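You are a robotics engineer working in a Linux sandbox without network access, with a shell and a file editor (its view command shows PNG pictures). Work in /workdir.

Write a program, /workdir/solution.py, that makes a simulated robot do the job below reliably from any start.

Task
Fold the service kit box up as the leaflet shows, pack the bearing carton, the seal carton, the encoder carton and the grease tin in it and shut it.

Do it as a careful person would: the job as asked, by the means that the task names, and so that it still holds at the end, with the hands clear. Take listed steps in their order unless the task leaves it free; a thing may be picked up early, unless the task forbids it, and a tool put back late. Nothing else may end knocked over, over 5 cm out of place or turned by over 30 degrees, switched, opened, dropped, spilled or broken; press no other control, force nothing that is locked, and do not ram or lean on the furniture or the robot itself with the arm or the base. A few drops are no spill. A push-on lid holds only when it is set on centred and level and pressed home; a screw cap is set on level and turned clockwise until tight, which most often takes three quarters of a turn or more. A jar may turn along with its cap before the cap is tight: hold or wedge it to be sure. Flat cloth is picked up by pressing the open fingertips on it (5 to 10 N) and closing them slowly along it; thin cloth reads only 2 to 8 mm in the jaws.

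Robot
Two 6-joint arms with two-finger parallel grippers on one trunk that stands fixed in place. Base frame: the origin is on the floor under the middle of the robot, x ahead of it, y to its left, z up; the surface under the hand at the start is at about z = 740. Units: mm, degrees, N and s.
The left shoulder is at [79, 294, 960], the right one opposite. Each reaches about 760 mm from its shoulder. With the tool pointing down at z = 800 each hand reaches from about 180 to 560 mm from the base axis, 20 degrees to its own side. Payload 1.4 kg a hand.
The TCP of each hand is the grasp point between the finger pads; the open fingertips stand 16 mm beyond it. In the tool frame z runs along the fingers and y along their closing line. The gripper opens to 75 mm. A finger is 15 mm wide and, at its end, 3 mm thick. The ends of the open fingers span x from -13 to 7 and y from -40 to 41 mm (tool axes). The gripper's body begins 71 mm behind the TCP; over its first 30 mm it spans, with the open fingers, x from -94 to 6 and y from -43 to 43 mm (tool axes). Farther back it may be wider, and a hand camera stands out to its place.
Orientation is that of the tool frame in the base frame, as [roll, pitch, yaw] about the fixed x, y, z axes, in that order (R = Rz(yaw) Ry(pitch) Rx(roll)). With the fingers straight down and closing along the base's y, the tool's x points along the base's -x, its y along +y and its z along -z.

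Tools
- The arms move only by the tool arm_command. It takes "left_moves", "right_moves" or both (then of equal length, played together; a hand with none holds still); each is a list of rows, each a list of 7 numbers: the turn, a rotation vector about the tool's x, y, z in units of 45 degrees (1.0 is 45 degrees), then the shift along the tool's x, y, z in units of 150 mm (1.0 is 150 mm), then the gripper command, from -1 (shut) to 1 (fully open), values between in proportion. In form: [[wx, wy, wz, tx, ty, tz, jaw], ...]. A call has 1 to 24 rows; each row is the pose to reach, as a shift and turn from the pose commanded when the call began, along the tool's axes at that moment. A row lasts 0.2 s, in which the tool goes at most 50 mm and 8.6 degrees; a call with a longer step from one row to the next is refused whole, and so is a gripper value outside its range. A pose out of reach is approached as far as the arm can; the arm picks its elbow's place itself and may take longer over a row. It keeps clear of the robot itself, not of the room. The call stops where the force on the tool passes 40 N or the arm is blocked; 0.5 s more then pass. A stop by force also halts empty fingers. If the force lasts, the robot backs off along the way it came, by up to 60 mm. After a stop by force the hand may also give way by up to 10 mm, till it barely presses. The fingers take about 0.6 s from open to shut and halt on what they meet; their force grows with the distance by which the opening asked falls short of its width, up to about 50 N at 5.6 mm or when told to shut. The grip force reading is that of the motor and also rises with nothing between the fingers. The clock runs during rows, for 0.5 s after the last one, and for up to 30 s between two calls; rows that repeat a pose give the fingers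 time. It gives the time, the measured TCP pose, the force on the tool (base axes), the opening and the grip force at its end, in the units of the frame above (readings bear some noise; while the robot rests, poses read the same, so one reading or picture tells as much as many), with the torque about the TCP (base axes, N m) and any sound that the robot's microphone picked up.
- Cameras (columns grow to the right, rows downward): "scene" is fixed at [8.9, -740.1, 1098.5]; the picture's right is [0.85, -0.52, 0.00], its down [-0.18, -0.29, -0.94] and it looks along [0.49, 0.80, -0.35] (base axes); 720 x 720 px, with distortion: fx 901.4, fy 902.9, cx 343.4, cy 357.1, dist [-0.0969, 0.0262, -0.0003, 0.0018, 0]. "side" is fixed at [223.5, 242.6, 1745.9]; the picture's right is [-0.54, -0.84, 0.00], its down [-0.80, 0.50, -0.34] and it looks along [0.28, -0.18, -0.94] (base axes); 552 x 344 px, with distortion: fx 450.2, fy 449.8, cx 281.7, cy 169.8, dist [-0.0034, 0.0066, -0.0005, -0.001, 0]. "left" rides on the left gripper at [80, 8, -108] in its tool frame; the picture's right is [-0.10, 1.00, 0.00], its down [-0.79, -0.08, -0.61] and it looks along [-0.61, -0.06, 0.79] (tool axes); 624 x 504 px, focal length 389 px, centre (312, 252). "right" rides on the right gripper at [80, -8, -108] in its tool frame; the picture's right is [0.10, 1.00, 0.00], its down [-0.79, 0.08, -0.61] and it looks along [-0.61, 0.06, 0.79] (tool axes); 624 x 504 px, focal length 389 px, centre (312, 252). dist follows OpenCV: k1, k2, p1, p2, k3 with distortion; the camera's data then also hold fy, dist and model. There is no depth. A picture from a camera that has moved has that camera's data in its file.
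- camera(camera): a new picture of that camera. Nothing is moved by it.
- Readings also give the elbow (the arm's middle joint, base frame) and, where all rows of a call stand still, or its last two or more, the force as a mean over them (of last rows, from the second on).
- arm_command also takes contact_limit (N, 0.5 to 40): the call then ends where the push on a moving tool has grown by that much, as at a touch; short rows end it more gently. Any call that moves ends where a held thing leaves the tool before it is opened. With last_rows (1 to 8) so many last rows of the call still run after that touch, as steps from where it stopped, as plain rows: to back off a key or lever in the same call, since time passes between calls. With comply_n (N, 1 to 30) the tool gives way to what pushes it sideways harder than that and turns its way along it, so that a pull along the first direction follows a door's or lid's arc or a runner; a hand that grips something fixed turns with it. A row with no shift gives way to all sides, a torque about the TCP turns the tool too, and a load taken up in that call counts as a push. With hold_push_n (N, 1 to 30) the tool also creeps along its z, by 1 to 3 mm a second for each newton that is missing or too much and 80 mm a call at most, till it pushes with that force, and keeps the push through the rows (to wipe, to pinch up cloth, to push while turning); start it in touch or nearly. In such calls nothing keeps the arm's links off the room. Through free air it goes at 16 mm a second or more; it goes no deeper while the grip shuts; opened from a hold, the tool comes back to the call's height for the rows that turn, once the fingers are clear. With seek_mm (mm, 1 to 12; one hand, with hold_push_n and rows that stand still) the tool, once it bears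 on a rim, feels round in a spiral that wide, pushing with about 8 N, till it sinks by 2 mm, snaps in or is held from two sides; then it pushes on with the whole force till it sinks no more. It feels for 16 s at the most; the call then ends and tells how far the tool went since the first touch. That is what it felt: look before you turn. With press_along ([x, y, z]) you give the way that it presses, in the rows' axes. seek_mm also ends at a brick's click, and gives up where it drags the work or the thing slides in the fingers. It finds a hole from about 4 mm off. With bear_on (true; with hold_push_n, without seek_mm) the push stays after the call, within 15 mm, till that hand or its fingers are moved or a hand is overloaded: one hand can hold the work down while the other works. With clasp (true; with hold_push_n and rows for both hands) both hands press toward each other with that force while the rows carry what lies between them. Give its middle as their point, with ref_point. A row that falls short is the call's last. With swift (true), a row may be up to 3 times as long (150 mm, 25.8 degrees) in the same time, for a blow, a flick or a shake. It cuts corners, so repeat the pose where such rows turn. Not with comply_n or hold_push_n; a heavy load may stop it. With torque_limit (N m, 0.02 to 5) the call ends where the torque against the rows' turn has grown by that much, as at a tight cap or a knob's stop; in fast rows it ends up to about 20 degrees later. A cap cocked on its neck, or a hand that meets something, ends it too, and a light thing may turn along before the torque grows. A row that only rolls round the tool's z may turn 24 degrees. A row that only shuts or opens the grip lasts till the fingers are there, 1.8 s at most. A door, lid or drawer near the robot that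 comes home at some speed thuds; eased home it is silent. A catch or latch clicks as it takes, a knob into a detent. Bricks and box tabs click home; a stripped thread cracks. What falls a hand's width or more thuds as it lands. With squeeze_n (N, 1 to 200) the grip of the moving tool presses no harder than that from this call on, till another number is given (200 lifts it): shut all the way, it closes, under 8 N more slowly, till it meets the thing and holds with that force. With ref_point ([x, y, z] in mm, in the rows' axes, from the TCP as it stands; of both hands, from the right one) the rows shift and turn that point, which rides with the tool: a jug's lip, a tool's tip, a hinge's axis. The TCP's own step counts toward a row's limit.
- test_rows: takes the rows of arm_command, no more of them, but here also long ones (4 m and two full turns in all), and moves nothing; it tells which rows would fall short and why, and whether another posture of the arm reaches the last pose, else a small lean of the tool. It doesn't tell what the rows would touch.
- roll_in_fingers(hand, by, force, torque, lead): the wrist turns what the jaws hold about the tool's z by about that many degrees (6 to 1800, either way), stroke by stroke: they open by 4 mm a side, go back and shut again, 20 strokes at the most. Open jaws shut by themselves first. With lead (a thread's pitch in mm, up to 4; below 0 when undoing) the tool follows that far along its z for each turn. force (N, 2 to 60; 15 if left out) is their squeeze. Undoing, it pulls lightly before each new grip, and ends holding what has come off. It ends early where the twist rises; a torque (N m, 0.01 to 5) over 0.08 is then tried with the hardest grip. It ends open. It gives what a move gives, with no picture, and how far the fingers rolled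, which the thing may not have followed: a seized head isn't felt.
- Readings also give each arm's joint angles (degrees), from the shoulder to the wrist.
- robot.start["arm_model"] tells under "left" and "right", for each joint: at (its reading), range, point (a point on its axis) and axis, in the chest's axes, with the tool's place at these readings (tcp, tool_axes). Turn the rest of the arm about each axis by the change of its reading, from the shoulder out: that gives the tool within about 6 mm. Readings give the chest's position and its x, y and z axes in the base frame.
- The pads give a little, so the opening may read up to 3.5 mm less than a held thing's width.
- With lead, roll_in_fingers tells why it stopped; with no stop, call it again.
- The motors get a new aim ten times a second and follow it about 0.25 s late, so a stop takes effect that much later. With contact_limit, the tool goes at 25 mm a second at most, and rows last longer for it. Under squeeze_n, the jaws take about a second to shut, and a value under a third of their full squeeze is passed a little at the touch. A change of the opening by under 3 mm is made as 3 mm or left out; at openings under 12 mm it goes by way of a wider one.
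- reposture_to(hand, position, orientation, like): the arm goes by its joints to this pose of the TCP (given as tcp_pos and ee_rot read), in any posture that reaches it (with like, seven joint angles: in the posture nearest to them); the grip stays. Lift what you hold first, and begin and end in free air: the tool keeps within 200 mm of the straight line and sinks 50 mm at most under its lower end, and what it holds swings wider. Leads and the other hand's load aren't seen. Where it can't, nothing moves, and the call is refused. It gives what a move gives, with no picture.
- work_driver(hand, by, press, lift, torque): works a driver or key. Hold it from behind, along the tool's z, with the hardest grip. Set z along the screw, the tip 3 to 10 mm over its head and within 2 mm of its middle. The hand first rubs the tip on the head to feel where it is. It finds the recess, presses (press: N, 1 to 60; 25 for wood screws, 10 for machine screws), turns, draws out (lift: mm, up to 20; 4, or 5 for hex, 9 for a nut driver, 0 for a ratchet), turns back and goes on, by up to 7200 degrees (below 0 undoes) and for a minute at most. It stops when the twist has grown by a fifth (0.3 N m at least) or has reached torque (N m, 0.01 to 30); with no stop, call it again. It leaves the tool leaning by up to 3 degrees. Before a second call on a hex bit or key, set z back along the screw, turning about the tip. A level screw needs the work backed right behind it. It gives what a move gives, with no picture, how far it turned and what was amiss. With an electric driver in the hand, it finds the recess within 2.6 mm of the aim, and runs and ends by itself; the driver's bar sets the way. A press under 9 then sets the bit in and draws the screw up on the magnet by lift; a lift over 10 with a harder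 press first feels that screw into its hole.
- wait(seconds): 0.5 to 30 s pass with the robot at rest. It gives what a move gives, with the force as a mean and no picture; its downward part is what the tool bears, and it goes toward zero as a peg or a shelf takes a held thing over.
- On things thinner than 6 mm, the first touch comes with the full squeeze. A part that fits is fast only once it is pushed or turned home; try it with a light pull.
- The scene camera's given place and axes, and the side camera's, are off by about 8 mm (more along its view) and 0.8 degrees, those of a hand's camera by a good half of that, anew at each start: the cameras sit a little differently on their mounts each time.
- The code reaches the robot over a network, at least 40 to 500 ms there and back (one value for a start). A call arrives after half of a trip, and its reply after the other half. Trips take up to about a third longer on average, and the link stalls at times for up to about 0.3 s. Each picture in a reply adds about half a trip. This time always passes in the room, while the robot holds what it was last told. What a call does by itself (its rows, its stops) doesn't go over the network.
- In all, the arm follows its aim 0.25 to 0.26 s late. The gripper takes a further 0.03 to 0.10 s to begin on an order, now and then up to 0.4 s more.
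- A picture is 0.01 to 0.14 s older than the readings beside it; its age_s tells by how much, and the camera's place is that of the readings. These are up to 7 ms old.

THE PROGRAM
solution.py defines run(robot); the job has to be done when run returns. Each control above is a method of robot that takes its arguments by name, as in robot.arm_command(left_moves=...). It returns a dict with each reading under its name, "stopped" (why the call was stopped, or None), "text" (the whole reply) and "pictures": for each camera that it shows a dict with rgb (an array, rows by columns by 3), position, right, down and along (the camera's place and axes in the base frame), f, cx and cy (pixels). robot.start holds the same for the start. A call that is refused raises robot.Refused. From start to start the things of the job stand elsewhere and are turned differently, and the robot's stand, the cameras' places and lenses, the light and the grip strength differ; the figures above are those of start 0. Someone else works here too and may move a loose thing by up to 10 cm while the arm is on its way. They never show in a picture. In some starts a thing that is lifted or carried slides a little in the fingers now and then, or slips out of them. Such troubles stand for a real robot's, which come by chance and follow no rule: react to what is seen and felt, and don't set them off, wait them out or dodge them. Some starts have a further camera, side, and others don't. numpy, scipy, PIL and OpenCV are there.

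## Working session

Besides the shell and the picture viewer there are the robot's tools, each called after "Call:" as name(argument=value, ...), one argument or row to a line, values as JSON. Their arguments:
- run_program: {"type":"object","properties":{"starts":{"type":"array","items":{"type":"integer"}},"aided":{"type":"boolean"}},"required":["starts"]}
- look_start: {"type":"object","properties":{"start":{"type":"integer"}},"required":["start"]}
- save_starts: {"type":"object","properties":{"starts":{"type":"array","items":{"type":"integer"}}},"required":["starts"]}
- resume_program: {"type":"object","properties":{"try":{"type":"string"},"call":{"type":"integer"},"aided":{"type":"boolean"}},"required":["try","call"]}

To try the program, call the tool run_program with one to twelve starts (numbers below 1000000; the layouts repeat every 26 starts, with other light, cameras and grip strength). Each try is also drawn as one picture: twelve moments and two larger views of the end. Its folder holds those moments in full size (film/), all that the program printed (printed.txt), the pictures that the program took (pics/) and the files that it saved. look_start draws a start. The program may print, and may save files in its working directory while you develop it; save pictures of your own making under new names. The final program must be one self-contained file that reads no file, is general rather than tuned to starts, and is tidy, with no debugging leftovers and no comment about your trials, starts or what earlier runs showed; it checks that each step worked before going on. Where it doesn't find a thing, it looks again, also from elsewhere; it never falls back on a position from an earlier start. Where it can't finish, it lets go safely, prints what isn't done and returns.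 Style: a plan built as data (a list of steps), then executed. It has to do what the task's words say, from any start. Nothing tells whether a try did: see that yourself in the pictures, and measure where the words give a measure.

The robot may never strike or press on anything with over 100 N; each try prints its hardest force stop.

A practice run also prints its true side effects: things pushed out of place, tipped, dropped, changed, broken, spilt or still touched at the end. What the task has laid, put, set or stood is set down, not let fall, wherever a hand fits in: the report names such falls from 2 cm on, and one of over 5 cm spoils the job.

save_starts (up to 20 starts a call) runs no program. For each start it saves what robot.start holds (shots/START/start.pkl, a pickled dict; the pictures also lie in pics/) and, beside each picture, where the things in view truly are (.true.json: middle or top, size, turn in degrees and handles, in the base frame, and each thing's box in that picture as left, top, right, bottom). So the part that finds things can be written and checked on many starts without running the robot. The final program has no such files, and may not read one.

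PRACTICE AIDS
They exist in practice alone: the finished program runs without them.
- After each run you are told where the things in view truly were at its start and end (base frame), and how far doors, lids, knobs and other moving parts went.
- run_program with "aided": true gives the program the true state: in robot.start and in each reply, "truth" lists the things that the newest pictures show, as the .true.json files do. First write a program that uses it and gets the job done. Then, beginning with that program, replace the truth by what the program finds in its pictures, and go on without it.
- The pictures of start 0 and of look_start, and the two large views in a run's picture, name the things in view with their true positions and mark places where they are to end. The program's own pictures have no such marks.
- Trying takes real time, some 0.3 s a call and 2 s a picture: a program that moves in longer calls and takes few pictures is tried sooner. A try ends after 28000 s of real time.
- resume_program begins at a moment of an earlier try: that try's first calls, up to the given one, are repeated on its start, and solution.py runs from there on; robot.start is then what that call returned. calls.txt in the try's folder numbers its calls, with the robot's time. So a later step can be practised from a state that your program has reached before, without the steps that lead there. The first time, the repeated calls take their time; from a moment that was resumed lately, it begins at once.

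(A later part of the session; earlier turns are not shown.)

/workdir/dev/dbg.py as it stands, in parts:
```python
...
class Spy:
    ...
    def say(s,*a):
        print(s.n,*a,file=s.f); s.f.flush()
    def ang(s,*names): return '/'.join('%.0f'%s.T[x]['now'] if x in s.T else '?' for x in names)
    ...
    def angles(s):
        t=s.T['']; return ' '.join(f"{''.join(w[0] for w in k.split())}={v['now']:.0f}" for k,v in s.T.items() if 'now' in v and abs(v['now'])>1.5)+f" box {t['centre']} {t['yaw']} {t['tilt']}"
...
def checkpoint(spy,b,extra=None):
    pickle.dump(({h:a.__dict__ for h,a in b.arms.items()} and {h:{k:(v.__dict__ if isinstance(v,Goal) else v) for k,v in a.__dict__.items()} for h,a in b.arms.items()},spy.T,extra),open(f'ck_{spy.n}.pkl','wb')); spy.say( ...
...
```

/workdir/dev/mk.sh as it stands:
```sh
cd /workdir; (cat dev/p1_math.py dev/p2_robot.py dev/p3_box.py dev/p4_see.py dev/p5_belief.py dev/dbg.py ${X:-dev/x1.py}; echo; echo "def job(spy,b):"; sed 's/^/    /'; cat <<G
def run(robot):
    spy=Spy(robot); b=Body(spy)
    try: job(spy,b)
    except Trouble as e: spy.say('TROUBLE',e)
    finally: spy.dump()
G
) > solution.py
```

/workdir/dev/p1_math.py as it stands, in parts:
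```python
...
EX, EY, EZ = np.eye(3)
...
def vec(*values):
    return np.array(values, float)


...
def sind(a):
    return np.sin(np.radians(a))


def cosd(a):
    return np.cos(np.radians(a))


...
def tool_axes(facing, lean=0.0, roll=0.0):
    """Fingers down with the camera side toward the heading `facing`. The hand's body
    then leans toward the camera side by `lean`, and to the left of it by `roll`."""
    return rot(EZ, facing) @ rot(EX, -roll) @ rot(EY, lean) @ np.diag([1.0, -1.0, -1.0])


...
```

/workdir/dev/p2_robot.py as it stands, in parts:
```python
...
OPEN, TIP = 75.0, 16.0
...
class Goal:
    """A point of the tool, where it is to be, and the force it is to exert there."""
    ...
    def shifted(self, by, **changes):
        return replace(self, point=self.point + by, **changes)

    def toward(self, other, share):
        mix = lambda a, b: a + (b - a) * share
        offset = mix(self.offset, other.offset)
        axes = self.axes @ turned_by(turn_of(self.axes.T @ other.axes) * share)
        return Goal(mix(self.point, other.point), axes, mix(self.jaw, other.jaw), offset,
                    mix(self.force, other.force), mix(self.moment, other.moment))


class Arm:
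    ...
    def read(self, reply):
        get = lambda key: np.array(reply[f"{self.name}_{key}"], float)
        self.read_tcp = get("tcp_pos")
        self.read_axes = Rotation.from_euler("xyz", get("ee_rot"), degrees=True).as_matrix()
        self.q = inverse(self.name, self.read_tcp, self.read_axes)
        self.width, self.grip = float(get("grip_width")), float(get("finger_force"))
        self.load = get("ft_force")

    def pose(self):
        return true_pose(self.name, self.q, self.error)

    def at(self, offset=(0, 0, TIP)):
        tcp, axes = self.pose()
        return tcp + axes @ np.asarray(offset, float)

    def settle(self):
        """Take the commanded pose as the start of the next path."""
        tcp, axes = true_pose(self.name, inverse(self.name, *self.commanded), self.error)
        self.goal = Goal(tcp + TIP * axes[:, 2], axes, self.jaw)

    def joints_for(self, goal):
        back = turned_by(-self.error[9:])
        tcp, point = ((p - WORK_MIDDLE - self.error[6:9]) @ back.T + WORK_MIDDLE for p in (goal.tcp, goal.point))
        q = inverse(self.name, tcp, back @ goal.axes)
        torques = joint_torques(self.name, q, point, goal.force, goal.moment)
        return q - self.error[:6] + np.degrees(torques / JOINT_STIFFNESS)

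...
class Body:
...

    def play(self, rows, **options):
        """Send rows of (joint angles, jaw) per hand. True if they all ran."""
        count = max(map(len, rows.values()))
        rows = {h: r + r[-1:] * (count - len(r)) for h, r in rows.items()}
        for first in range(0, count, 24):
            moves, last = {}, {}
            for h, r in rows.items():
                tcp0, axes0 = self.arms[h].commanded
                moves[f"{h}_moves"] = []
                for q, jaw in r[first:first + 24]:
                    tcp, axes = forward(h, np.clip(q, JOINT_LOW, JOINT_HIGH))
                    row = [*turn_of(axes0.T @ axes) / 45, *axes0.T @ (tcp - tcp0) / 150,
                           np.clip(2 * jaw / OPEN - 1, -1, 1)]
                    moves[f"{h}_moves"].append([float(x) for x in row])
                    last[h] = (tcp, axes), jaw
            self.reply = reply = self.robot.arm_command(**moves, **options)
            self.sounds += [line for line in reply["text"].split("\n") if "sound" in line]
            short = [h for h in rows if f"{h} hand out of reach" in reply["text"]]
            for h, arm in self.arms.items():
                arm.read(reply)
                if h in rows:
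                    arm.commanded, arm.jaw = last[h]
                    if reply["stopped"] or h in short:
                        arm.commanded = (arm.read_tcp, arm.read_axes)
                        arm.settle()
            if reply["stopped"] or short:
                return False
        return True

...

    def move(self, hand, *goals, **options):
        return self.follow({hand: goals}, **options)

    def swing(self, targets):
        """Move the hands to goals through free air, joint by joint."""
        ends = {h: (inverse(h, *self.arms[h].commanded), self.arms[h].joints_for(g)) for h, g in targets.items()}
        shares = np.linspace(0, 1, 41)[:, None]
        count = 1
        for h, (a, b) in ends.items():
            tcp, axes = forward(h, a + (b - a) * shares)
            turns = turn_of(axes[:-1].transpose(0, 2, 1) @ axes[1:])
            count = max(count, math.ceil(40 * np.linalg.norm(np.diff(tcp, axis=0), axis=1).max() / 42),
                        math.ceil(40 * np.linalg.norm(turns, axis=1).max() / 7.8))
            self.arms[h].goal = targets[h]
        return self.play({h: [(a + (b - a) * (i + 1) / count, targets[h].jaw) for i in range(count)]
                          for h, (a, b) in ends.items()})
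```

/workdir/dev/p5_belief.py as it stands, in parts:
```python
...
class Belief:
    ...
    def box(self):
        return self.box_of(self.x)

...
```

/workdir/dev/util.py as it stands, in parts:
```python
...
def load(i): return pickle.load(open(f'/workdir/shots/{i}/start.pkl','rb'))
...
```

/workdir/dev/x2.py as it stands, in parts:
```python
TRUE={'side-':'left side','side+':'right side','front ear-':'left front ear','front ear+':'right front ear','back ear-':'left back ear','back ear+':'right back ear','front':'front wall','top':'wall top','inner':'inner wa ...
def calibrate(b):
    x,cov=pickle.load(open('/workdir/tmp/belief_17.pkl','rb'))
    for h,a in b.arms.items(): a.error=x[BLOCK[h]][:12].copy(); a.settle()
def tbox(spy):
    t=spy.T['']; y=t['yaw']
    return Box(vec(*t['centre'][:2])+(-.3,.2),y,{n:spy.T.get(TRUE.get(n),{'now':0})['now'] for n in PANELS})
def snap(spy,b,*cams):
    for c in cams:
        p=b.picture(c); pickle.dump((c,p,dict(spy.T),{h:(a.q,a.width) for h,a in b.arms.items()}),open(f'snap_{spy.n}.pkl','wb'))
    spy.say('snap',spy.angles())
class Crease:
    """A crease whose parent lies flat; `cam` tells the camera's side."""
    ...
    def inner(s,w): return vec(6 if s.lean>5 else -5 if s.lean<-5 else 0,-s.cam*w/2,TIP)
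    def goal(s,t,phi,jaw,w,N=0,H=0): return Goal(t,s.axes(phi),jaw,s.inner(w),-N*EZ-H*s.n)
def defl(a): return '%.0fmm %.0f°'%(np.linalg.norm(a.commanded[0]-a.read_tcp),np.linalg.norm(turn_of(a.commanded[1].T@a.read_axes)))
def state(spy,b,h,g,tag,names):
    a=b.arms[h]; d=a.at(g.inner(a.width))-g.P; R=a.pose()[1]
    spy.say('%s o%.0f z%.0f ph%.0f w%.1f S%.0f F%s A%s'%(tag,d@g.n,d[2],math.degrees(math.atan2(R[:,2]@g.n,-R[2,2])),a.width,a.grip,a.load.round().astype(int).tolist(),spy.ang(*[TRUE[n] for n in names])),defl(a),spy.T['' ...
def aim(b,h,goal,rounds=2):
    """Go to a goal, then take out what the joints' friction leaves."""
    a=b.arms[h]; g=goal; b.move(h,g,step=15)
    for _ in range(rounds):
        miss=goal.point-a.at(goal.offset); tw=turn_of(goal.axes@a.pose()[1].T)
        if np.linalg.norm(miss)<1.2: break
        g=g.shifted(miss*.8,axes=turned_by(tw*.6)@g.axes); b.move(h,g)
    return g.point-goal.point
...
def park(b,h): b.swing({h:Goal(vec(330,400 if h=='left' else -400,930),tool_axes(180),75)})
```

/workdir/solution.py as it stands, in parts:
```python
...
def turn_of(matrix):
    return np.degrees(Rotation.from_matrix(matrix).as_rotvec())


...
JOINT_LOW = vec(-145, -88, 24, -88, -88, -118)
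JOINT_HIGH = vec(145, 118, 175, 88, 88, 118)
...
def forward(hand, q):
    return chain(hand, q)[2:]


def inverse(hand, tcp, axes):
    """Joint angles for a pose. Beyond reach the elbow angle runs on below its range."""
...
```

Call:
run_program(
  starts=[17],
)

```text
start 17: the program ran to its end; ended at 151 s after 112 calls; force stops 0; side effects: none; picture: runs/024_start17/film.png
truly, at the start (base frame, mm): service kit box middle [391.0, -77.0, 741.0], turned 0.0 degrees; bearing carton middle [302.0, -438.0, 748.0], turned 109.0 degrees; service kit box inside top [391.0, -75.0, 743.0], turned 0.0 degrees; seal carton middle [438.0, -441.0, 748.0], turned -105.0 degrees; encoder carton middle [551.0, 367.0, 749.0], turned 67.0 degrees; grease tin middle [265.0, 311.0, 749.0], turned 45.0 degrees; service kit box left back ear middle [273.0, 31.0, 741.0], turned to 0.0 degrees (shut 90.0, open 0.0); service kit box left lid wing middle [284.0, 138.0, 741.0], turned to 0.0 degrees (shut 90.0, open 0.0); service kit box back wall middle [391.0, 31.0, 741.0], turned to -0.0 degrees (shut 90.0, open 0.0); service kit box left side middle [272.0, -76.0, 741.0], turned to 0.0 degrees (shut 90.0, open 0.0); service kit box lid middle [391.0, 134.0, 741.0], turned to 0.0 degrees (shut 90.0, open 0.0); service kit box left front ear middle [272.0, -184.0, 741.0], turned to -0.0 degrees (shut 90.0, open 0.0); service kit box front wall middle [390.0, -185.0, 741.0], turned to -0.0 degrees (shut 90.0, open 0.0); service kit box wall top middle [390.0, -215.0, 741.0], turned to -0.0 degrees (shut 90.0, open 0.0); service kit box inner wall middle [390.0, -244.0, 741.0], turned to -0.0 degrees (shut 90.0, open 0.0); service kit box lid flap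 middle [391.0, 233.0, 741.0], turned to 0.0 degrees (shut 90.0, open 0.0)
truly, at the end (base frame, mm): service kit box middle [384.0, -78.0, 741.0], turned -1.0 degrees; bearing carton middle [302.0, -438.0, 748.0], turned 109.0 degrees; service kit box inside top [384.0, -76.0, 743.0], turned -1.0 degrees; seal carton middle [438.0, -441.0, 748.0], turned -105.0 degrees; encoder carton middle [551.0, 367.0, 749.0], turned 67.0 degrees; grease tin middle [265.0, 311.0, 749.0], turned 45.0 degrees; service kit box front wall middle [382.0, -186.0, 742.0], turned to 0.0 degrees (shut 90.0, open 0.0); service kit box right side middle [502.0, -80.0, 742.0], turned to 0.2 degrees (shut 90.0, open 0.0); service kit box wall top middle [381.0, -216.0, 742.0], turned to -0.0 degrees (shut 90.0, open 0.0); service kit box right front ear middle [500.0, -187.0, 742.0], turned to 0.7 degrees (shut 90.0, open 0.0); service kit box inner wall middle [381.0, -245.0, 742.0], turned to -0.0 degrees (shut 90.0, open 0.0); service kit box back wall middle [386.0, 31.0, 742.0], turned to 0.0 degrees (shut 90.0, open 0.0); service kit box left side middle [266.0, -75.0, 742.0], turned to 0.0 degrees (shut 90.0, open 0.0); service kit box left front ear middle [264.0, -183.0, 742.0], turned to 0.0 degrees (shut 90.0, open 0.0); service kit box right back ear middle [504.0, 28.0, 742.0], turned to 0.1 degrees (shut 90.0, open 0.0); service kit box left back ear middle [268.0, 32.0, 742.0], turned to 0.0 degrees (shut 90.0, open 0.0)
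truly, parts that move: service kit box left back ear turns from 90 (shut) to 0 (open) degrees: 0 at the start, 0 to 0 on the way, 0 at the end; service kit box left lid wing turns from 90 (shut) to 0 (open) degrees: 0 at the start, 0 to 0 on the way, 0 at the end; service kit box back wall turns from 90 (shut) to 0 (open) degrees: -0 at the start, -0 to -0 on the way, 0 at the end; service kit box left side turns from 90 (shut) to 0 (open) degrees: 0 at the start, 0 to 0 on the way, 0 at the end; service kit box lid turns from 90 (shut) to 0 (open) degrees: 0 at the start, 0 to 0 on the way, 0 at the end; service kit box left front ear turns from 90 (shut) to 0 (open) degrees: -0 at the start, -0 to -0 on the way, 0 at the end; service kit box front wall turns from 90 (shut) to 0 (open) degrees: -0 at the start, -0 to 0.1 on the way, 0 at the end; service kit box wall top turns from 90 (shut) to 0 (open) degrees: -0 at the start, -0 to -0 on the way, -0 at the end
```

```bash
cd /workdir; cat runs/024_*/trace.txt | sed 's/\.0\b//g' | cut -c1-150
```

```text
14 up near slow ok 72mm 12° F[ 0.  2. 31.] dq[-0.  7.  4. -1. -8. -0.]
23 up near fast ok 64mm 11° F[ 1.  0. 27.] dq[-0.  6.  3. -1. -7. -0.]
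38    ! stopped in row 3 (right hand): the arm was blocked (hand on something outside); the commanded pose is now the measured one
38 up far slow stop at 36 last 119mm 15° F[-1. -0. 30.] dq[ 0. 10.  4. -1. -7. -0.]
46    ! stopped in row 6 (right hand): the arm was blocked (hand on something outside); the commanded pose is now the measured one
46 up far fast stop at 32 last 95mm 12° F[-1. -1. 27.] dq[ 0.  8.  4. -2. -6. -0.]
58    ! stopped in row 4 (right hand): the arm was blocked; the commanded pose is now the measured one
58 in far slow stop at 27 last 151mm 27° F[-7. -2. 26.] dq[-1.  7.  3. 17. -5.  2.]
62    ! stopped in row 6 (right hand): the arm was blocked; the commanded pose is now the measured one
62 in far fast stop at 20 last 82mm 13° F[ 0.  1. 12.] dq[-0.  4.  3.  7. -1.  2.]
65    ! right hand out of reach, approached as far as the arm can: row 11 (row 11: joint 4 at its end (1 is at the shoulder); short by 7 mm and 2 degr
77 in near slow ok 94mm 14° F[ 6.  5. 29.] dq[  0.   7.   3. -17.   9.  -4.]
86 in near fast ok 86mm 14° F[ 2.  2. 25.] dq[  0.   6.   2. -16.   9.  -4.]
101 J5 slow ok 117mm 21° F[ 5.  4. 30.] dq[  0.   8.   4. -11.  20.  -5.]
110 J5 fast ok 108mm 19° F[-0.  2. 29.] dq[  0.   7.   4. -10.  18.  -5.]
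```

```bash
cd /workdir; cat >> dev/x2.py <<'E'
def lift(spy,b,h,g,names,L,top=35,N=19,S=30,extra=3,turn=6,hold=4):
    a=b.arms[h]; d=min(75-L-6,22); t=g.P-d*g.n
    b.swing({h:g.goal(t+70*EZ,0,75,75)}); k=aim(b,h,g.goal(t+7*EZ,0,75,75)); k[2]=0
    b.move(h,g.goal(t+k,-.5,75,75),g.goal(t+k,-.5,75,75,10),step=8,hold=1); t=a.at(g.inner(75)); t[2]=743; d=(g.P-t)@g.n; state(spy,b,h,g,'down',names)
    b.move(h,g.goal(t,-1,75,75,N),step=12,hold=1,squeeze_n=6)
    b.move(h,g.goal(t,-1,L+d-8,L+d,N),hold=2,squeeze_n=6); w0=a.width; state(spy,b,h,g,'touch',names)
    d=min(d,w0-L+1); t=a.at(g.inner(w0)); t[2]=743; G=[]
    for ph in np.linspace(0,top,round(top/turn)+1):
        w=w0-(L+d)+np.sqrt(L*L-(d*sind(ph))**2)+d*cosd(ph); G.append(g.goal(t,ph-1,w-3.5-extra*ph/top,w-2,N))
    ok=b.move(h,*G,turn=8.5,step=48,squeeze_n=S,hold=hold); state(spy,b,h,g,'  roll',names)
    w=a.width; t=a.at(g.inner(w))
    b.move(h,*[g.goal(t,x,min(75,w+y),min(75,w+y),5) for x,y in zip(np.linspace(top,1,6)[1:],np.linspace(8,40,5))],g.goal(t+8*EZ+4*g.n,0,75,75),g.goal(t+70*EZ+4*g.n,0,75,75)); snap(spy,b,h)
E
X=dev/x2.py bash dev/mk.sh <<'E'
calibrate(b); park(b,'left')
for h,name,along,cam,L,names in (('right','side+',-5,-1,53,0),('right','side-',-5,1,53,0),('right','inner',0,-1,50.7,['top','inner']),('left','wing+',228,1,43.8,0),('left','wing-',228,-1,43.8,0),('left','flap',0,1,44.4,0)):
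    if name=='wing+': park(b,'right')
    spy.say(name); lift(spy,b,h,Crease(tbox(spy),name,along,cam,6),names or [name],L)
checkpoint(spy,b)
E
```

```text
(no output)
```

Call:
run_program(
  starts=[17],
  aided=true,
)

```text
start 17: the program ran to its end; ended at 104 s after 58 calls; force stops 0; side effects: none; picture: runs/025_start17/film.png
truly, at the start (base frame, mm): service kit box middle [391.0, -77.0, 741.0], turned 0.0 degrees; bearing carton middle [302.0, -438.0, 748.0], turned 109.0 degrees; service kit box inside top [391.0, -75.0, 743.0], turned 0.0 degrees; seal carton middle [438.0, -441.0, 748.0], turned -105.0 degrees; encoder carton middle [551.0, 367.0, 749.0], turned 67.0 degrees; grease tin middle [265.0, 311.0, 749.0], turned 45.0 degrees; service kit box left back ear middle [273.0, 31.0, 741.0], turned to 0.0 degrees (shut 90.0, open 0.0); service kit box left lid wing middle [284.0, 138.0, 741.0], turned to 0.0 degrees (shut 90.0, open 0.0); service kit box back wall middle [391.0, 31.0, 741.0], turned to -0.0 degrees (shut 90.0, open 0.0); service kit box left side middle [272.0, -76.0, 741.0], turned to 0.0 degrees (shut 90.0, open 0.0); service kit box lid middle [391.0, 134.0, 741.0], turned to 0.0 degrees (shut 90.0, open 0.0); service kit box left front ear middle [272.0, -184.0, 741.0], turned to -0.0 degrees (shut 90.0, open 0.0); service kit box front wall middle [390.0, -185.0, 741.0], turned to -0.0 degrees (shut 90.0, open 0.0); service kit box wall top middle [390.0, -215.0, 741.0], turned to -0.0 degrees (shut 90.0, open 0.0); service kit box inner wall middle [390.0, -244.0, 741.0], turned to -0.0 degrees (shut 90.0, open 0.0); service kit box lid flap middle [391.0, 233.0, 741.0], turned to 0.0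 degrees (shut 90.0, open 0.0)
truly, at the end (base frame, mm): service kit box middle [388.0, -75.0, 742.0], turned 0.0 degrees; bearing carton middle [302.0, -438.0, 748.0], turned 109.0 degrees; service kit box inside top [388.0, -73.0, 743.0], turned 0.0 degrees; seal carton middle [438.0, -441.0, 748.0], turned -105.0 degrees; encoder carton middle [551.0, 367.0, 749.0], turned 67.0 degrees; grease tin middle [265.0, 311.0, 749.0], turned 45.0 degrees; service kit box lid flap middle [388.0, 235.0, 742.0], turned to 0.9 degrees (shut 90.0, open 0.0); service kit box lid middle [388.0, 137.0, 741.0], turned to -0.0 degrees (shut 90.0, open 0.0); service kit box left lid wing middle [281.0, 140.0, 742.0], turned to 0.3 degrees (shut 90.0, open 0.0); service kit box right lid wing middle [496.0, 140.0, 742.0], turned to 0.4 degrees (shut 90.0, open 0.0); service kit box back wall middle [388.0, 34.0, 741.0], turned to 0.0 degrees (shut 90.0, open 0.0); service kit box left back ear middle [270.0, 33.0, 745.0], turned to 0.0 degrees (shut 90.0, open 0.0); service kit box right back ear middle [506.0, 33.0, 742.0], turned to 0.1 degrees (shut 90.0, open 0.0); service kit box inner wall middle [388.0, -242.0, 742.0], turned to -0.6 degrees (shut 90.0, open 0.0); service kit box wall top middle [388.0, -213.0, 742.0], turned to 0.8 degrees (shut 90.0, open 0.0); service kit box left front ear middle [270.0, -182.0, 745.0], turned to 0.1 degrees (shut 90.0, open 0.0)
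truly, parts that move: service kit box left back ear turns from 90 (shut) to 0 (open) degrees: 0 at the start, 0 to 0 on the way, 0 at the end; service kit box left lid wing turns from 90 (shut) to 0 (open) degrees: 0 at the start, 0 to 0.3 on the way, 0.3 at the end; service kit box back wall turns from 90 (shut) to 0 (open) degrees: -0 at the start, -0 to 0.1 on the way, 0 at the end; service kit box left side turns from 90 (shut) to 0 (open) degrees: 0 at the start, 0 to 7.4 on the way, 7.4 at the end; service kit box lid turns from 90 (shut) to 0 (open) degrees: 0 at the start, -0.1 to 0 on the way, -0 at the end; service kit box left front ear turns from 90 (shut) to 0 (open) degrees: -0 at the start, -0 to 0.1 on the way, 0.1 at the end; service kit box front wall turns from 90 (shut) to 0 (open) degrees: -0 at the start, -0.1 to 0.2 on the way, -0 at the end; service kit box wall top turns from 90 (shut) to 0 (open) degrees: -0 at the start, -0 to 0.8 on the way, 0.8 at the end
```

```bash
cd /workdir; cat runs/025_*/trace.txt | sed 's/\.0\b//g' | cut -c1-130
```

```text
1 side+
5 down o-17 z-1 ph-0 w74.9 S0 F[2, 0, 9] A0 34mm 3° [391, -77, 741] 0
7 touch o-16 z-2 ph-1 w65.9 S8 F[3, 2, 18] A1 64mm 6° [390, -77, 741] 0
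8   roll o-15 z-2 ph34 w56.6 S0 F[-3, -1, 19] A0 95mm 16° [390, -76, 741] 0
10 snap  box [389, -76, 741] 0 0
10 side-
14 down o-12 z-2 ph0 w74.9 S0 F[0, 1, 9] A0 21mm 4° [389, -76, 741] 0
16 touch o-9 z-3 ph-1 w64 S15 F[-3, 0, 19] A1 43mm 8° [388, -76, 741] 0
17   roll o-4 z-1 ph34 w54.1 S0 F[1, 1, 16] A7 40mm 3° [389, -76, 741] 0
19 snap ls=7 box [389, -76, 741] 0 0
19 inner
24 down o-15 z-1 ph0 w72.6 S0 F[0, 0, 10] A0/-0 21mm 3° [389, -76, 741] 0
26 touch o-15 z-2 ph-1 w66.9 S6 F[-1, -1, 17] A1/-0 41mm 7° [389, -76, 741] 0
27   roll o-12 z-1 ph33 w57 S0 F[1, -2, 16] A1/-1 44mm 5° [389, -75, 742] 0
29 snap ls=7 box [389, -75, 742] 0 0
30 wing+
34 down o-24 z-3 ph-1 w74.9 S0 F[1, -1, 9] A0 25mm 2° [389, -75, 742] 0
36 touch o-25 z-5 ph-1 w70.4 S7 F[0, 0, 16] A1 50mm 5° [389, -75, 742] 0
37   roll o-25 z-6 ph34 w58.9 S0 F[-1, 1, 17] A0 84mm 15° [389, -75, 742] 0
39 snap ls=7 box [389, -75, 742] 0 0
39 wing-
44 down o-18 z-4 ph1 w74.9 S0 F[1, 0, 7] A0 17mm 3° [389, -75, 742] 0
46 touch o-14 z-5 ph-0 w62.4 S12 F[-2, 2, 16] A0 36mm 8° [388, -75, 742] 0
47   roll o-13 z-3 ph34 w51.2 S0 F[-1, 0, 12] A0 30mm 3° [388, -75, 742] 0
49 snap ls=7 box [388, -75, 742] 0 0
49 flap
53 down o-19 z-3 ph0 w74.6 S0 F[0, -1, 7] A0 18mm 3° [388, -75, 742] 0
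55 touch o-19 z-5 ph-0 w66.9 S7 F[0, 1, 14] A0 38mm 6° [388, -75, 742] 0
56   roll o-19 z-4 ph33 w54.4 S0 F[1, 1, 14] A1 37mm 5° [388, -75, 742] 0
58 snap ls=7 box [388, -75, 742] 0 0
58 CHECKPOINT 58
```

```bash
cd /workdir; cat >> dev/x2.py <<'E'
def lift(spy,b,h,g,names,L,top=35,N=19,S=19,p0=-4,turn=6,hold=2,extra=6,split=False):
    a=b.arms[h]; d=min(75-L-6,22); t=g.P-d*g.n
    b.swing({h:g.goal(t+70*EZ,0,75,75)}); k=aim(b,h,g.goal(t+7*EZ,-1,75,75)); k[2]=0
    b.move(h,g.goal(t+k,-1,75,75),g.goal(t+k,-1,75,75,10),step=8,hold=1); t=a.at(g.inner(75)); t[2]=743; d=(g.P-t)@g.n
    b.move(h,g.goal(t,p0,75,75,N),step=12,hold=1,squeeze_n=6); state(spy,b,h,g,'down',names)
    b.move(h,g.goal(t,p0,L+d-14,L+d,N),hold=2,squeeze_n=6); w0=a.width; state(spy,b,h,g,'touch',names)
    b.move(h,a.goal,hold=1,squeeze_n=S); w0=a.width; state(spy,b,h,g,'S',names); wend=L+d-14
    d=min(d,w0-L+1); t=a.at(g.inner(w0)); t[2]=743; G=[]
    for ph in np.linspace(0,top,round(top/turn)+1)[1:]:
        w=w0-(L+d)+np.sqrt(L*L-(d*sind(ph))**2)+d*cosd(ph); G.append(g.goal(t,ph+p0*(1-ph/top),wend-extra*ph/top,w-2*ph/top,N))
    for part in ([G[:2],G[2:4],G[4:]] if split else [G]):
        ok=b.move(h,*part,turn=8.5,step=48,hold=hold); state(spy,b,h,g,'  roll',names)
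    w=a.width; t=a.at(g.inner(w))
    b.move(h,*[g.goal(t,x,min(75,w+y),min(75,w+y),5) for x,y in zip(np.linspace(top,1,6)[1:],np.linspace(8,40,5))],g.goal(t+8*EZ+4*g.n,0,75,75),g.goal(t+70*EZ+4*g.n,0,75,75)); snap(spy,b,h)
E
X=dev/x2.py bash dev/mk.sh <<'E'
calibrate(b); park(b,'left')
for h,name,along,cam,L,names,lean,split in (('right','side+',-5,-1,53,0,0,0),('right','side-',-5,1,53,0,0,1),('right','inner',0,-1,50.7,['top','inner'],15,0),('left','wing+',228,1,43.8,0,15,1),('left','wing-',228,-1,43.8,0,0,0),('left','flap',0,1,44.4,0,0,1)):
    if name=='wing+': park(b,'right')
    spy.say(name,lean); lift(spy,b,h,Crease(tbox(spy),name,along,cam,lean),names or [name],L,split=split)
checkpoint(spy,b)
E
```

```text
(no output)
```

Call:
run_program(
  starts=[17],
  aided=true,
)

```text
start 17: the program crashed; ended at 15 s after 10 calls; force stops 0; side effects: sk box is still touched; sk box right side is still touched; picture: runs/026_start17/film.png
truly, at the start (base frame, mm): service kit box middle [391.0, -77.0, 741.0], turned 0.0 degrees; bearing carton middle [302.0, -438.0, 748.0], turned 109.0 degrees; service kit box inside top [391.0, -75.0, 743.0], turned 0.0 degrees; seal carton middle [438.0, -441.0, 748.0], turned -105.0 degrees; encoder carton middle [551.0, 367.0, 749.0], turned 67.0 degrees; grease tin middle [265.0, 311.0, 749.0], turned 45.0 degrees; service kit box left back ear middle [273.0, 31.0, 741.0], turned to 0.0 degrees (shut 90.0, open 0.0); service kit box left lid wing middle [284.0, 138.0, 741.0], turned to 0.0 degrees (shut 90.0, open 0.0); service kit box back wall middle [391.0, 31.0, 741.0], turned to -0.0 degrees (shut 90.0, open 0.0); service kit box left side middle [272.0, -76.0, 741.0], turned to 0.0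 degrees (shut 90.0, open 0.0); service kit box lid middle [391.0, 134.0, 741.0], turned to 0.0 degrees (shut 90.0, open 0.0); service kit box left front ear middle [272.0, -184.0, 741.0], turned to -0.0 degrees (shut 90.0, open 0.0); service kit box front wall middle [390.0, -185.0, 741.0], turned to -0.0 degrees (shut 90.0, open 0.0); service kit box wall top middle [390.0, -215.0, 741.0], turned to -0.0 degrees (shut 90.0, open 0.0); service kit box inner wall middle [390.0, -244.0, 741.0], turned to -0.0 degrees (shut 90.0, open 0.0); service kit box lid flap middle [391.0, 233.0, 741.0], turned to 0.0 degrees (shut 90.0, open 0.0)
truly, at the end (base frame, mm): service kit box middle [394.0, -77.0, 741.0], turned 0.0 degrees; bearing carton middle [302.0, -438.0, 748.0], turned 109.0 degrees; service kit box inside top [394.0, -76.0, 743.0], turned 0.0 degrees; seal carton middle [438.0, -441.0, 748.0], turned -105.0 degrees; encoder carton middle [551.0, 367.0, 749.0], turned 67.0 degrees; grease tin middle [265.0, 311.0, 749.0], turned 45.0 degrees; service kit box right side middle [512.0, -77.0, 742.0], turned to 0.1 degrees (shut 90.0, open 0.0); service kit box right front ear middle [512.0, -185.0, 742.0], turned to 0.0 degrees (shut 90.0, open 0.0); service kit box right back ear middle [512.0, 30.0, 742.0], turned to 0.1 degrees (shut 90.0, open 0.0); service kit box front wall middle [394.0, -186.0, 742.0], turned to 0.0 degrees (shut 90.0, open 0.0); service kit box back wall middle [394.0, 31.0, 741.0], turned to 0.1 degrees (shut 90.0, open 0.0); service kit box wall top middle [394.0, -216.0, 742.0], turned to -0.0 degrees (shut 90.0, open 0.0); box leaflet middle [694.0, -101.0, 873.0], turned -71.0 degrees; service kit box inner wall middle [394.0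, -245.0, 742.0], turned to -0.0 degrees (shut 90.0, open 0.0); service kit box right lid wing middle [501.0, 137.0, 742.0], turned to 0.0 degrees (shut 90.0, open 0.0); service kit box left side middle [276.0, -78.0, 742.0], turned to 0.0 degrees (shut 90.0, open 0.0)
truly, parts that move: service kit box left back ear turns from 90 (shut) to 0 (open) degrees: 0 at the start, 0 to 0 on the way, 0 at the end; service kit box left lid wing turns from 90 (shut) to 0 (open) degrees: 0 at the start, 0 to 0 on the way, 0 at the end; service kit box back wall turns from 90 (shut) to 0 (open) degrees: -0 at the start, -0 to 0.1 on the way, 0.1 at the end; service kit box left side turns from 90 (shut) to 0 (open) degrees: 0 at the start, 0 to 0 on the way, 0 at the end; service kit box lid turns from 90 (shut) to 0 (open) degrees: 0 at the start, 0 to 0 on the way, 0 at the end; service kit box left front ear turns from 90 (shut) to 0 (open) degrees: -0 at the start, -0 to -0 on the way, -0 at the end; service kit box front wall turns from 90 (shut) to 0 (open) degrees: -0 at the start, -0 to -0 on the way, 0 at the end; service kit box wall top turns from 90 (shut) to 0 (open) degrees: -0 at the start, -0 to -0 on the way, -0 at the end
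Traceback (most recent call last):
  File "solution.py", line 795, in run
    try: job(spy,b)
         ~~~^^^^^^^
  File "solution.py", line 791, in job
    spy.say(name,lean); lift(spy,b,h,Crease(tbox(spy),name,along,cam,lean),names or [name],L,split=split)
                        ~~~~^^^^^^^^^^^^^^^^^^^^^^^^^^^^^^^^^^^^^^^^^^^^^^^^^^^^^^^^^^^^^^^^^^^^^^^^^^^^^
  File "solution.py", line 783, in lift
    ok=b.move(h,*part,turn=8.5,step=48,hold=hold); state(spy,b,h,g,'  roll',names)
  File "solution.py", line 276, in move
    return self.follow({hand: goals}, **options)
           ~~~~~~~~~~~^^^^^^^^^^^^^^^^^^^^^^^^^^
  File "solution.py", line 273, in follow
    return self.play({h: r + r[-1:] * hold for h, r in rows.items()}, **options)
           ~~~~~~~~~^^^^^^^^^^^^^^^^^^^^^^^^^^^^^^^^^^^^^^^^^^^^^^^^^^^^^^^^^^^^
  File "solution.py", line 244, in play
    self.reply = reply = self.robot.arm_command(**moves, **options)
                         ~~~~~~~~~~~~~~~~~~~~~~^^^^^^^^^^^^^^^^^^^^
  File "solution.py", line 679, in call
    r=getattr(s.r,name)(**kw); s.n+=1; s.take(r)
Refused: row 1 steps farther than a row can; nothing moved
```

```bash
cd /workdir; cat runs/026_*/trace.txt | sed 's/\.0\b//g' | cut -c1-130
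```

```text
1 side+ 0
7 down o-21 z-3 ph-3 w74.9 S0 F[-2, 1, 22] A0 99mm 13° [391, -77, 741] 0
8 touch o-18 z-4 ph-3 w70.1 S6 F[0, 2, 22] A0 99mm 13° [393, -77, 741] 0
9 S o-16 z-4 ph-3 w66.6 S16 F[2, 2, 22] A0 99mm 13° [394, -77, 741] 0
```

```bash
cd /workdir; python - <<'E'
s=open('/workdir/dev/p2_robot.py').read()
a=s.index('    def play('); b=s.index('    def move(')
s=s[:a]+'''    def paced(self, stops, step, turn):
        """Rows through the stops, given as (joint angles, jaw) per hand, none of them too long."""
        rows = {h: [(inverse(h, *self.arms[h].commanded), self.arms[h].jaw)] for h in stops}
        for k in range(max(map(len, stops.values()))):
            legs = {h: (rows[h][-1], s[min(k, len(s) - 1)]) for h, s in stops.items()}
            count = 1
            for h, ((a, _), (b, _)) in legs.items():
                tcp, axes = forward(h, np.clip(np.linspace(a, b, 21), JOINT_LOW, JOINT_HIGH))
                turns = turn_of(axes[:-1].transpose(0, 2, 1) @ axes[1:])
                count = max(count, math.ceil(20 * np.linalg.norm(np.diff(tcp, axis=0), axis=1).max() / step),
                            math.ceil(20 * np.linalg.norm(turns, axis=1).max() / turn))
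            for h, ((a, jaw_a), (b, jaw_b)) in legs.items():
                rows[h] += zip(np.linspace(a, b, count + 1)[1:], np.linspace(jaw_a, jaw_b, count + 1)[1:])
        return {h: r[1:] for h, r in rows.items()}

    def play(self, stops, step=45.0, turn=8.0, **options):
        """Run the hands through their stops together. True if they got to the end."""
        rows = self.paced(stops, step, turn)
        for first in range(0, max(map(len, rows.values())), 24):
            moves, last = {}, {}
            for h, r in rows.items():
                tcp0, axes0 = self.arms[h].commanded
                moves[f"{h}_moves"] = []
                for q, jaw in r[first:first + 24]:
                    tcp, axes = forward(h, np.clip(q, JOINT_LOW, JOINT_HIGH))
                    row = [*turn_of(axes0.T @ axes) / 45, *axes0.T @ (tcp - tcp0) / 150,
                           np.clip(2 * jaw / OPEN - 1, -1, 1)]
                    moves[f"{h}_moves"].append([float(x) for x in row])
                    last[h] = (tcp, axes), jaw
            self.reply = reply = self.robot.arm_command(**moves, **options)
            self.sounds += [line for line in reply["text"].split("\\n") if "sound" in line]
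            short = [h for h in rows if f"{h} hand out of reach" in reply["text"]]
            for h, arm in self.arms.items():
                arm.read(reply)
                if h in rows:
                    arm.commanded, arm.jaw = last[h]
                    if reply["stopped"] or h in short:
                        arm.commanded = (arm.read_tcp, arm.read_axes)
                        arm.settle()
            if reply["stopped"] or short:
                return False
        return True

    def follow(self, paths, step=30.0, turn=6.0, hold=0, **options):
        """Move the hands through their goals together, on straight lines."""
        stops = {h: [] for h in paths}
        for k in range(max(map(len, paths.values()))):
            legs = {h: (self.arms[h].goal, p[min(k, len(p) - 1)]) for h, p in paths.items()}
            count = 1
            for h, (a, b) in legs.items():
                (p0, r0), (p1, r1) = (forward(h, self.arms[h].joints_for(g)) for g in (a, b))
                count = max(count, math.ceil(np.linalg.norm(p1 - p0) / step),
                            math.ceil(np.linalg.norm(turn_of(r0.T @ r1)) / turn))
            for h, (a, b) in legs.items():
                goals = [a.toward(b, (i + 1) / count) for i in range(count)]
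                stops[h] += [(self.arms[h].joints_for(g), g.jaw) for g in goals]
                self.arms[h].goal = b
        return self.play({h: s + s[-1:] * hold for h, s in stops.items()}, 48.0, 8.4, **options)

'''+s[b:s.index('    def swing(')]+'''    def swing(self, targets):
        """Move the hands to goals through free air, joint by joint."""
        for h, goal in targets.items():
            self.arms[h].goal = goal
        return self.play({h: [(self.arms[h].joints_for(g), g.jaw)] for h, g in targets.items()})
'''
open('/workdir/dev/p2_robot.py','w').write(s)
E
cp solution.py /tmp/prev.py; sed -n '/^def job/,/^def run/p' /tmp/prev.py | sed '1d;$d' | sed 's/^    //' > /tmp/body.txt; X=dev/x2.py bash dev/mk.sh < /tmp/body.txt
```

```text
(no output)
```

Call:
run_program(
  starts=[17],
  aided=true,
)

```text
start 17: the program ran to its end; ended at 116 s after 71 calls; force stops 0; side effects: none; picture: runs/027_start17/film.png
truly, at the start (base frame, mm): service kit box middle [391.0, -77.0, 741.0], turned 0.0 degrees; bearing carton middle [302.0, -438.0, 748.0], turned 109.0 degrees; service kit box inside top [391.0, -75.0, 743.0], turned 0.0 degrees; seal carton middle [438.0, -441.0, 748.0], turned -105.0 degrees; encoder carton middle [551.0, 367.0, 749.0], turned 67.0 degrees; grease tin middle [265.0, 311.0, 749.0], turned 45.0 degrees; service kit box left back ear middle [273.0, 31.0, 741.0], turned to 0.0 degrees (shut 90.0, open 0.0); service kit box left lid wing middle [284.0, 138.0, 741.0], turned to 0.0 degrees (shut 90.0, open 0.0); service kit box back wall middle [391.0, 31.0, 741.0], turned to -0.0 degrees (shut 90.0, open 0.0); service kit box left side middle [272.0, -76.0, 741.0], turned to 0.0 degrees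 (shut 90.0, open 0.0); service kit box lid middle [391.0, 134.0, 741.0], turned to 0.0 degrees (shut 90.0, open 0.0); service kit box left front ear middle [272.0, -184.0, 741.0], turned to -0.0 degrees (shut 90.0, open 0.0); service kit box front wall middle [390.0, -185.0, 741.0], turned to -0.0 degrees (shut 90.0, open 0.0); service kit box wall top middle [390.0, -215.0, 741.0], turned to -0.0 degrees (shut 90.0, open 0.0); service kit box inner wall middle [390.0, -244.0, 741.0], turned to -0.0 degrees (shut 90.0, open 0.0); service kit box lid flap middle [391.0, 233.0, 741.0], turned to 0.0 degrees (shut 90.0, open 0.0)
truly, at the end (base frame, mm): service kit box middle [373.0, -82.0, 742.0], turned -3.0 degrees; bearing carton middle [302.0, -438.0, 748.0], turned 109.0 degrees; service kit box inside top [373.0, -80.0, 743.0], turned -3.0 degrees; seal carton middle [438.0, -441.0, 748.0], turned -105.0 degrees; encoder carton middle [551.0, 367.0, 749.0], turned 67.0 degrees; grease tin middle [265.0, 311.0, 749.0], turned 45.0 degrees; service kit box lid flap middle [390.0, 227.0, 742.0], turned to 0.2 degrees (shut 90.0, open 0.0); service kit box lid middle [385.0, 129.0, 741.0], turned to -0.0 degrees (shut 90.0, open 0.0); service kit box left lid wing middle [278.0, 138.0, 742.0], turned to 0.3 degrees (shut 90.0, open 0.0); service kit box right lid wing middle [492.0, 126.0, 743.0], turned to 3.1 degrees (shut 90.0, open 0.0); service kit box back wall middle [379.0, 26.0, 741.0], turned to 0.1 degrees (shut 90.0, open 0.0); service kit box right back ear middle [496.0, 19.0, 749.0], turned to 0.0 degrees (shut 90.0, open 0.0); service kit box left back ear middle [261.0, 32.0, 742.0], turned to 0.2 degrees (shut 90.0, open 0.0); service kit box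 inner wall middle [364.0, -249.0, 745.0], turned to 3.5 degrees (shut 90.0, open 0.0); service kit box wall top middle [365.0, -220.0, 742.0], turned to 4.2 degrees (shut 90.0, open 0.0); service kit box front wall middle [367.0, -190.0, 742.0], turned to -0.3 degrees (shut 90.0, open 0.0)
truly, parts that move: service kit box left back ear turns from 90 (shut) to 0 (open) degrees: 0 at the start, 0 to 0.2 on the way, 0.2 at the end; service kit box left lid wing turns from 90 (shut) to 0 (open) degrees: 0 at the start, 0 to 0.8 on the way, 0.3 at the end; service kit box back wall turns from 90 (shut) to 0 (open) degrees: -0 at the start, -0.1 to 0.1 on the way, 0.1 at the end; service kit box left side turns from 90 (shut) to 0 (open) degrees: 0 at the start, 0 to 12 on the way, 0.1 at the end; service kit box lid turns from 90 (shut) to 0 (open) degrees: 0 at the start, -0.1 to 0.1 on the way, -0 at the end; service kit box left front ear turns from 90 (shut) to 0 (open) degrees: -0 at the start, -0 to -0 on the way, 0 at the end; service kit box front wall turns from 90 (shut) to 0 (open) degrees: -0 at the start, -0.5 to 0.1 on the way, -0.3 at the end; service kit box wall top turns from 90 (shut) to 0 (open) degrees: -0 at the start, -0 to 20.2 on the way, 4.2 at the end
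```

```bash
cd /workdir; cat runs/027_*/trace.txt | sed 's/\.0\b//g' | cut -c1-130
```

```text
1 side+ 0
7 down o-21 z-3 ph-3 w74.6 S0 F[-1, 2, 24] A0 98mm 12° [391, -77, 741] 0
8 touch o-13 z-2 ph-2 w67.2 S4 F[0, 1, 19] A0 78mm 9° [393, -77, 741] 0
9 S o-7 z-0 ph-2 w63.4 S15 F[1, 1, 18] A0 82mm 10° [394, -77, 741] 0
10   roll o-5 z-2 ph36 w50.9 S0 F[-5, -3, 18] A17 93mm 16° [392, -77, 741] 0
12 snap rs=17 box [375, -81, 742] -3 0
12 side- 0
18 down o-9 z-2 ph-2 w74.6 S0 F[4, 2, 18] A0 43mm 7° [374, -81, 741] -3
19 touch o-10 z-2 ph-2 w72.6 S6 F[-1, 1, 18] A0 39mm 6° [373, -81, 741] -3
20 S o-8 z-3 ph-2 w65.3 S14 F[1, 2, 18] A0 40mm 6° [372, -81, 741] -3
21   roll o-0 z-2 ph10 w56.3 S9 F[1, 2, 15] A12 30mm 4° [373, -81, 741] -3
22   roll o1 z-1 ph22 w46.7 S0 F[0, 0, 14] A0 27mm 2° [373, -81, 741] -3
23   roll o1 z-0 ph35 w46.4 S0 F[0, 1, 14] A0 37mm 4° [373, -81, 741] -3
25 snap rs=17 box [373, -81, 741] -3 0
25 inner 15
31 down o-15 z-2 ph-2 w74.2 S0 F[0, 6, 21] A0/-0 50mm 8° [373, -81, 741] -3
32 touch o-10 z-2 ph-2 w67.2 S4 F[-1, 0, 21] A1/-0 47mm 8° [373, -85, 741] -3
33 S o-8 z-2 ph-1 w64.6 S12 F[-2, -2, 20] A1/-0 47mm 8° [373, -85, 742] -3
34   roll o-1 z-0 ph36 w52.5 S16 F[1, -3, 18] A20/20 44mm 8° [373, -85, 742] -3
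36 snap wt=4 iw=3 rs=17 box [373, -85, 742] -3 0
37 wing+ 15
42 down o-22 z-3 ph-4 w74.6 S0 F[-4, 0, 15] A0 51mm 5° [373, -85, 742] -3
43 touch o-18 z-5 ph-2 w69.1 S4 F[2, -1, 15] A0 54mm 6° [373, -85, 742] -3
44 S o-8 z-5 ph-2 w54.7 S11 F[5, 0, 14] A1 55mm 7° [374, -85, 742] -4
45   roll o-6 z-5 ph9 w51.8 S8 F[3, -1, 17] A14 66mm 9° [374, -85, 742] -4
46   roll o-6 z-5 ph22 w48.3 S0 F[1, 1, 17] A3 82mm 13° [374, -85, 742] -4
47   roll o-7 z-6 ph35 w48 S0 F[0, 1, 16] A3 96mm 17° [374, -85, 742] -4
49 snap wt=4 iw=4 rs=17 rlw=3 box [374, -85, 742] -4 0
49 wing- 0
54 down o-14 z-4 ph-3 w73.9 S0 F[6, 1, 15] A0 42mm 8° [374, -85, 742] -4
55 touch o-8 z-5 ph-2 w60.2 S7 F[0, 3, 14] A0 35mm 7° [372, -85, 742] -3
56 S o-4 z-5 ph-2 w55 S14 F[0, -2, 15] A1 33mm 7° [372, -85, 742] -3
57   roll o0 z-3 ph35 w40.3 S0 F[0, -1, 12] A0 31mm 4° [373, -85, 742] -3
59 snap wt=4 iw=4 rs=17 rlw=3 box [373, -85, 742] -3 0
59 flap 0
64 down o-17 z-5 ph-2 w74.9 S1 F[3, -3, 16] A0 37mm 5° [373, -85, 742] -3
65 touch o-17 z-5 ph-2 w68.5 S4 F[2, -2, 16] A0 35mm 5° [373, -83, 742] -3
66 S o-13 z-5 ph-2 w64 S12 F[1, -2, 17] A1 35mm 5° [373, -82, 742] -3
67   roll o-6 z-4 ph9 w48 S0 F[4, -2, 10] A0 31mm 4° [373, -82, 742] -3
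68   roll o-8 z-4 ph21 w47.7 S0 F[0, 1, 14] A0 30mm 3° [373, -82, 742] -3
69   roll o-9 z-3 ph34 w44.2 S0 F[2, 0, 13] A0 37mm 4° [373, -82, 742] -3
71 snap wt=4 iw=4 rs=17 rlw=3 box [373, -82, 742] -3 0
71 CHECKPOINT 71
```

```bash
cd /workdir; cat >> dev/x2.py <<'E'
def mom(th,length): return 0.015*length/163*min(th,0.38*th+10.5)*1000
def st2(spy,b,h,g,tag,names,off=(0,0,TIP)):
    a=b.arms[h]; d=a.at(off)-g.P; R=a.pose()[1]; o=b.arms['left' if h=='right' else 'right']
    spy.say('%s o%.0f z%.0f ph%.0f F%s A%s'%(tag,d@g.n,d[2]+1.5,math.degrees(math.atan2(R[:,2]@g.n,-R[2,2])),a.load.round().astype(int).tolist(),spy.ang(*[TRUE[n] for n in names])),defl(a),'| pin',o.load.round().astype(int).tolist(),defl(o),(o.at()-o.goal.point).round(),spy.T['']['centre'],spy.T['']['yaw'])
def pin(b,h,p,ax,N=20,jaw=75):
    g=Goal(p,ax,jaw); b.swing({h:g.shifted(70*EZ)}); b.move(h,g.shifted(6*EZ)); b.move(h,g,replace(g,force=-N*EZ),step=15)
    g=replace(g,point=b.arms[h].at(),force=-N*EZ); g.point[2]=p[2]-1; return g
def unpin(b,h,g): b.move(h,replace(g,force=np.zeros(3)),g.shifted(70*EZ,force=np.zeros(3)))
def push1(spy,b,h,o,pg,g,names,L,length,Nn=14,top=38,roll=12):
    a=b.arms[h]; off=vec(0,-g.cam*3,TIP); P=g.P-1.5*EZ
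    rh=lambda t:g.n*cosd(t)+EZ*sind(t); th=lambda t:-g.n*sind(t)+EZ*cosd(t)
    G=lambda p,ph=0,F=np.zeros(3):Goal(p,g.axes(ph),0,off,F)
    e=P+L*g.n-1.5*EZ
    b.swing({h:G(e+8*g.n+70*EZ)}); b.move(h,G(e+8*g.n+6*EZ)); b.move(h,G(e+8*g.n,0,-4*EZ),step=8); st2(spy,b,h,g,'down',names,off)
    opp=lambda F:replace(pg,force=pg.force-.6*F*(1,1,0))
    F=-Nn*g.n-3*EZ; b.follow({h:[G(e,0,-4*EZ-3*g.n),G(e,0,F)],o:[pg,opp(F)]},step=12); st2(spy,b,h,g,'push',names,off)
    k=(a.at(off)-e)*(1,1,0); path=[];pp=[]
    for t in np.linspace(0,top,7)[1:]:
        F=mom(t,length)/L*th(t)-Nn*rh(t); path.append(G(P+L*rh(t)-1.5*th(t)+k,min(t,roll),F)); pp.append(opp(F))
    b.follow({h:path,o:pp},hold=1); st2(spy,b,h,g,'up',names,off)
    b.follow({h:[G(path[-1].point+22*g.n)],o:[pg]},step=45); snap(spy,b,h)
def push2(spy,b,h,o,pg,g,names,L,length,t0,end=138,hold=25,ph0=-8,ph1=0):
    a=b.arms[h]; off=vec(0,-g.cam*3,TIP); P=g.P-1.5*EZ
    rh=lambda t:g.n*cosd(t)+EZ*sind(t); th=lambda t:-g.n*sind(t)+EZ*cosd(t)
    G=lambda p,ph=0,F=np.zeros(3):Goal(p,g.axes(ph),0,off,F)
    opp=lambda F:replace(pg,force=pg.force-.6*F*(1,1,0))
    e=P+L*rh(t0)-1.5*th(t0); low=min(e[2]-741,12)
    b.move(h,G(e+9*g.n-low*EZ,ph0)); st2(spy,b,h,g,'under',names,off)
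    for ts in (np.linspace(t0,60,7),np.linspace(60,100,6)[1:],np.linspace(100,end,6)[1:]):
        path=[];pp=[]
        for t in ts:
            ph=np.interp(t,(60,100),(ph0,ph1)); M=mom(t,length) if t>t0 else 0
            if t<90: p=P+L*rh(t)-1.5*th(t)-low*EZ; F=M/L/sind(t+15*(1-t/90)+10)*(-g.n*cosd(15*(1-t/90)+10)+EZ*sind(15*(1-t/90)+10))
            else: p=P+(L-low)*rh(t)-1.5*th(t); F=M/(L-low)*th(t)
            path.append(G(p,ph,F)); pp.append(opp(F))
        b.follow({h:path,o:pp},step=20); st2(spy,b,h,g,'sweep',names,off)
    b.move(h,a.goal,hold=hold); st2(spy,b,h,g,'hold',names,off)
    b.follow({h:[G(P+(L-low)*rh(t)-1.5*th(t),ph1) for t in (115,90,70)]+[G(P+L*rh(60)+40*EZ,ph1)],o:[pg]}); snap(spy,b,h,'scene')
E
X=dev/x2.py bash dev/mk.sh <<'E'
calibrate(b)
for name,cam,pu in (('side+',-1,-45),('side-',1,45)):
    park(b,'right'); box=tbox(spy); pg=pin(b,'left',box.at(pu,15),tool_axes(90,20)); g=Crease(tbox(spy),name,5,cam,6)
    push1(spy,b,'right','left',pg,g,[name],53,156); g=Crease(tbox(spy),name,5,cam,10); t0=tbox(spy).angles[name]
    if t0>6: push2(spy,b,'right','left',pg,g,[name],53,156,t0)
    b.move('right',b.arms['right'].goal.shifted(50*EZ)); unpin(b,'left',pg); checkpoint(spy,b)
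E
```

```text
(no output)
```

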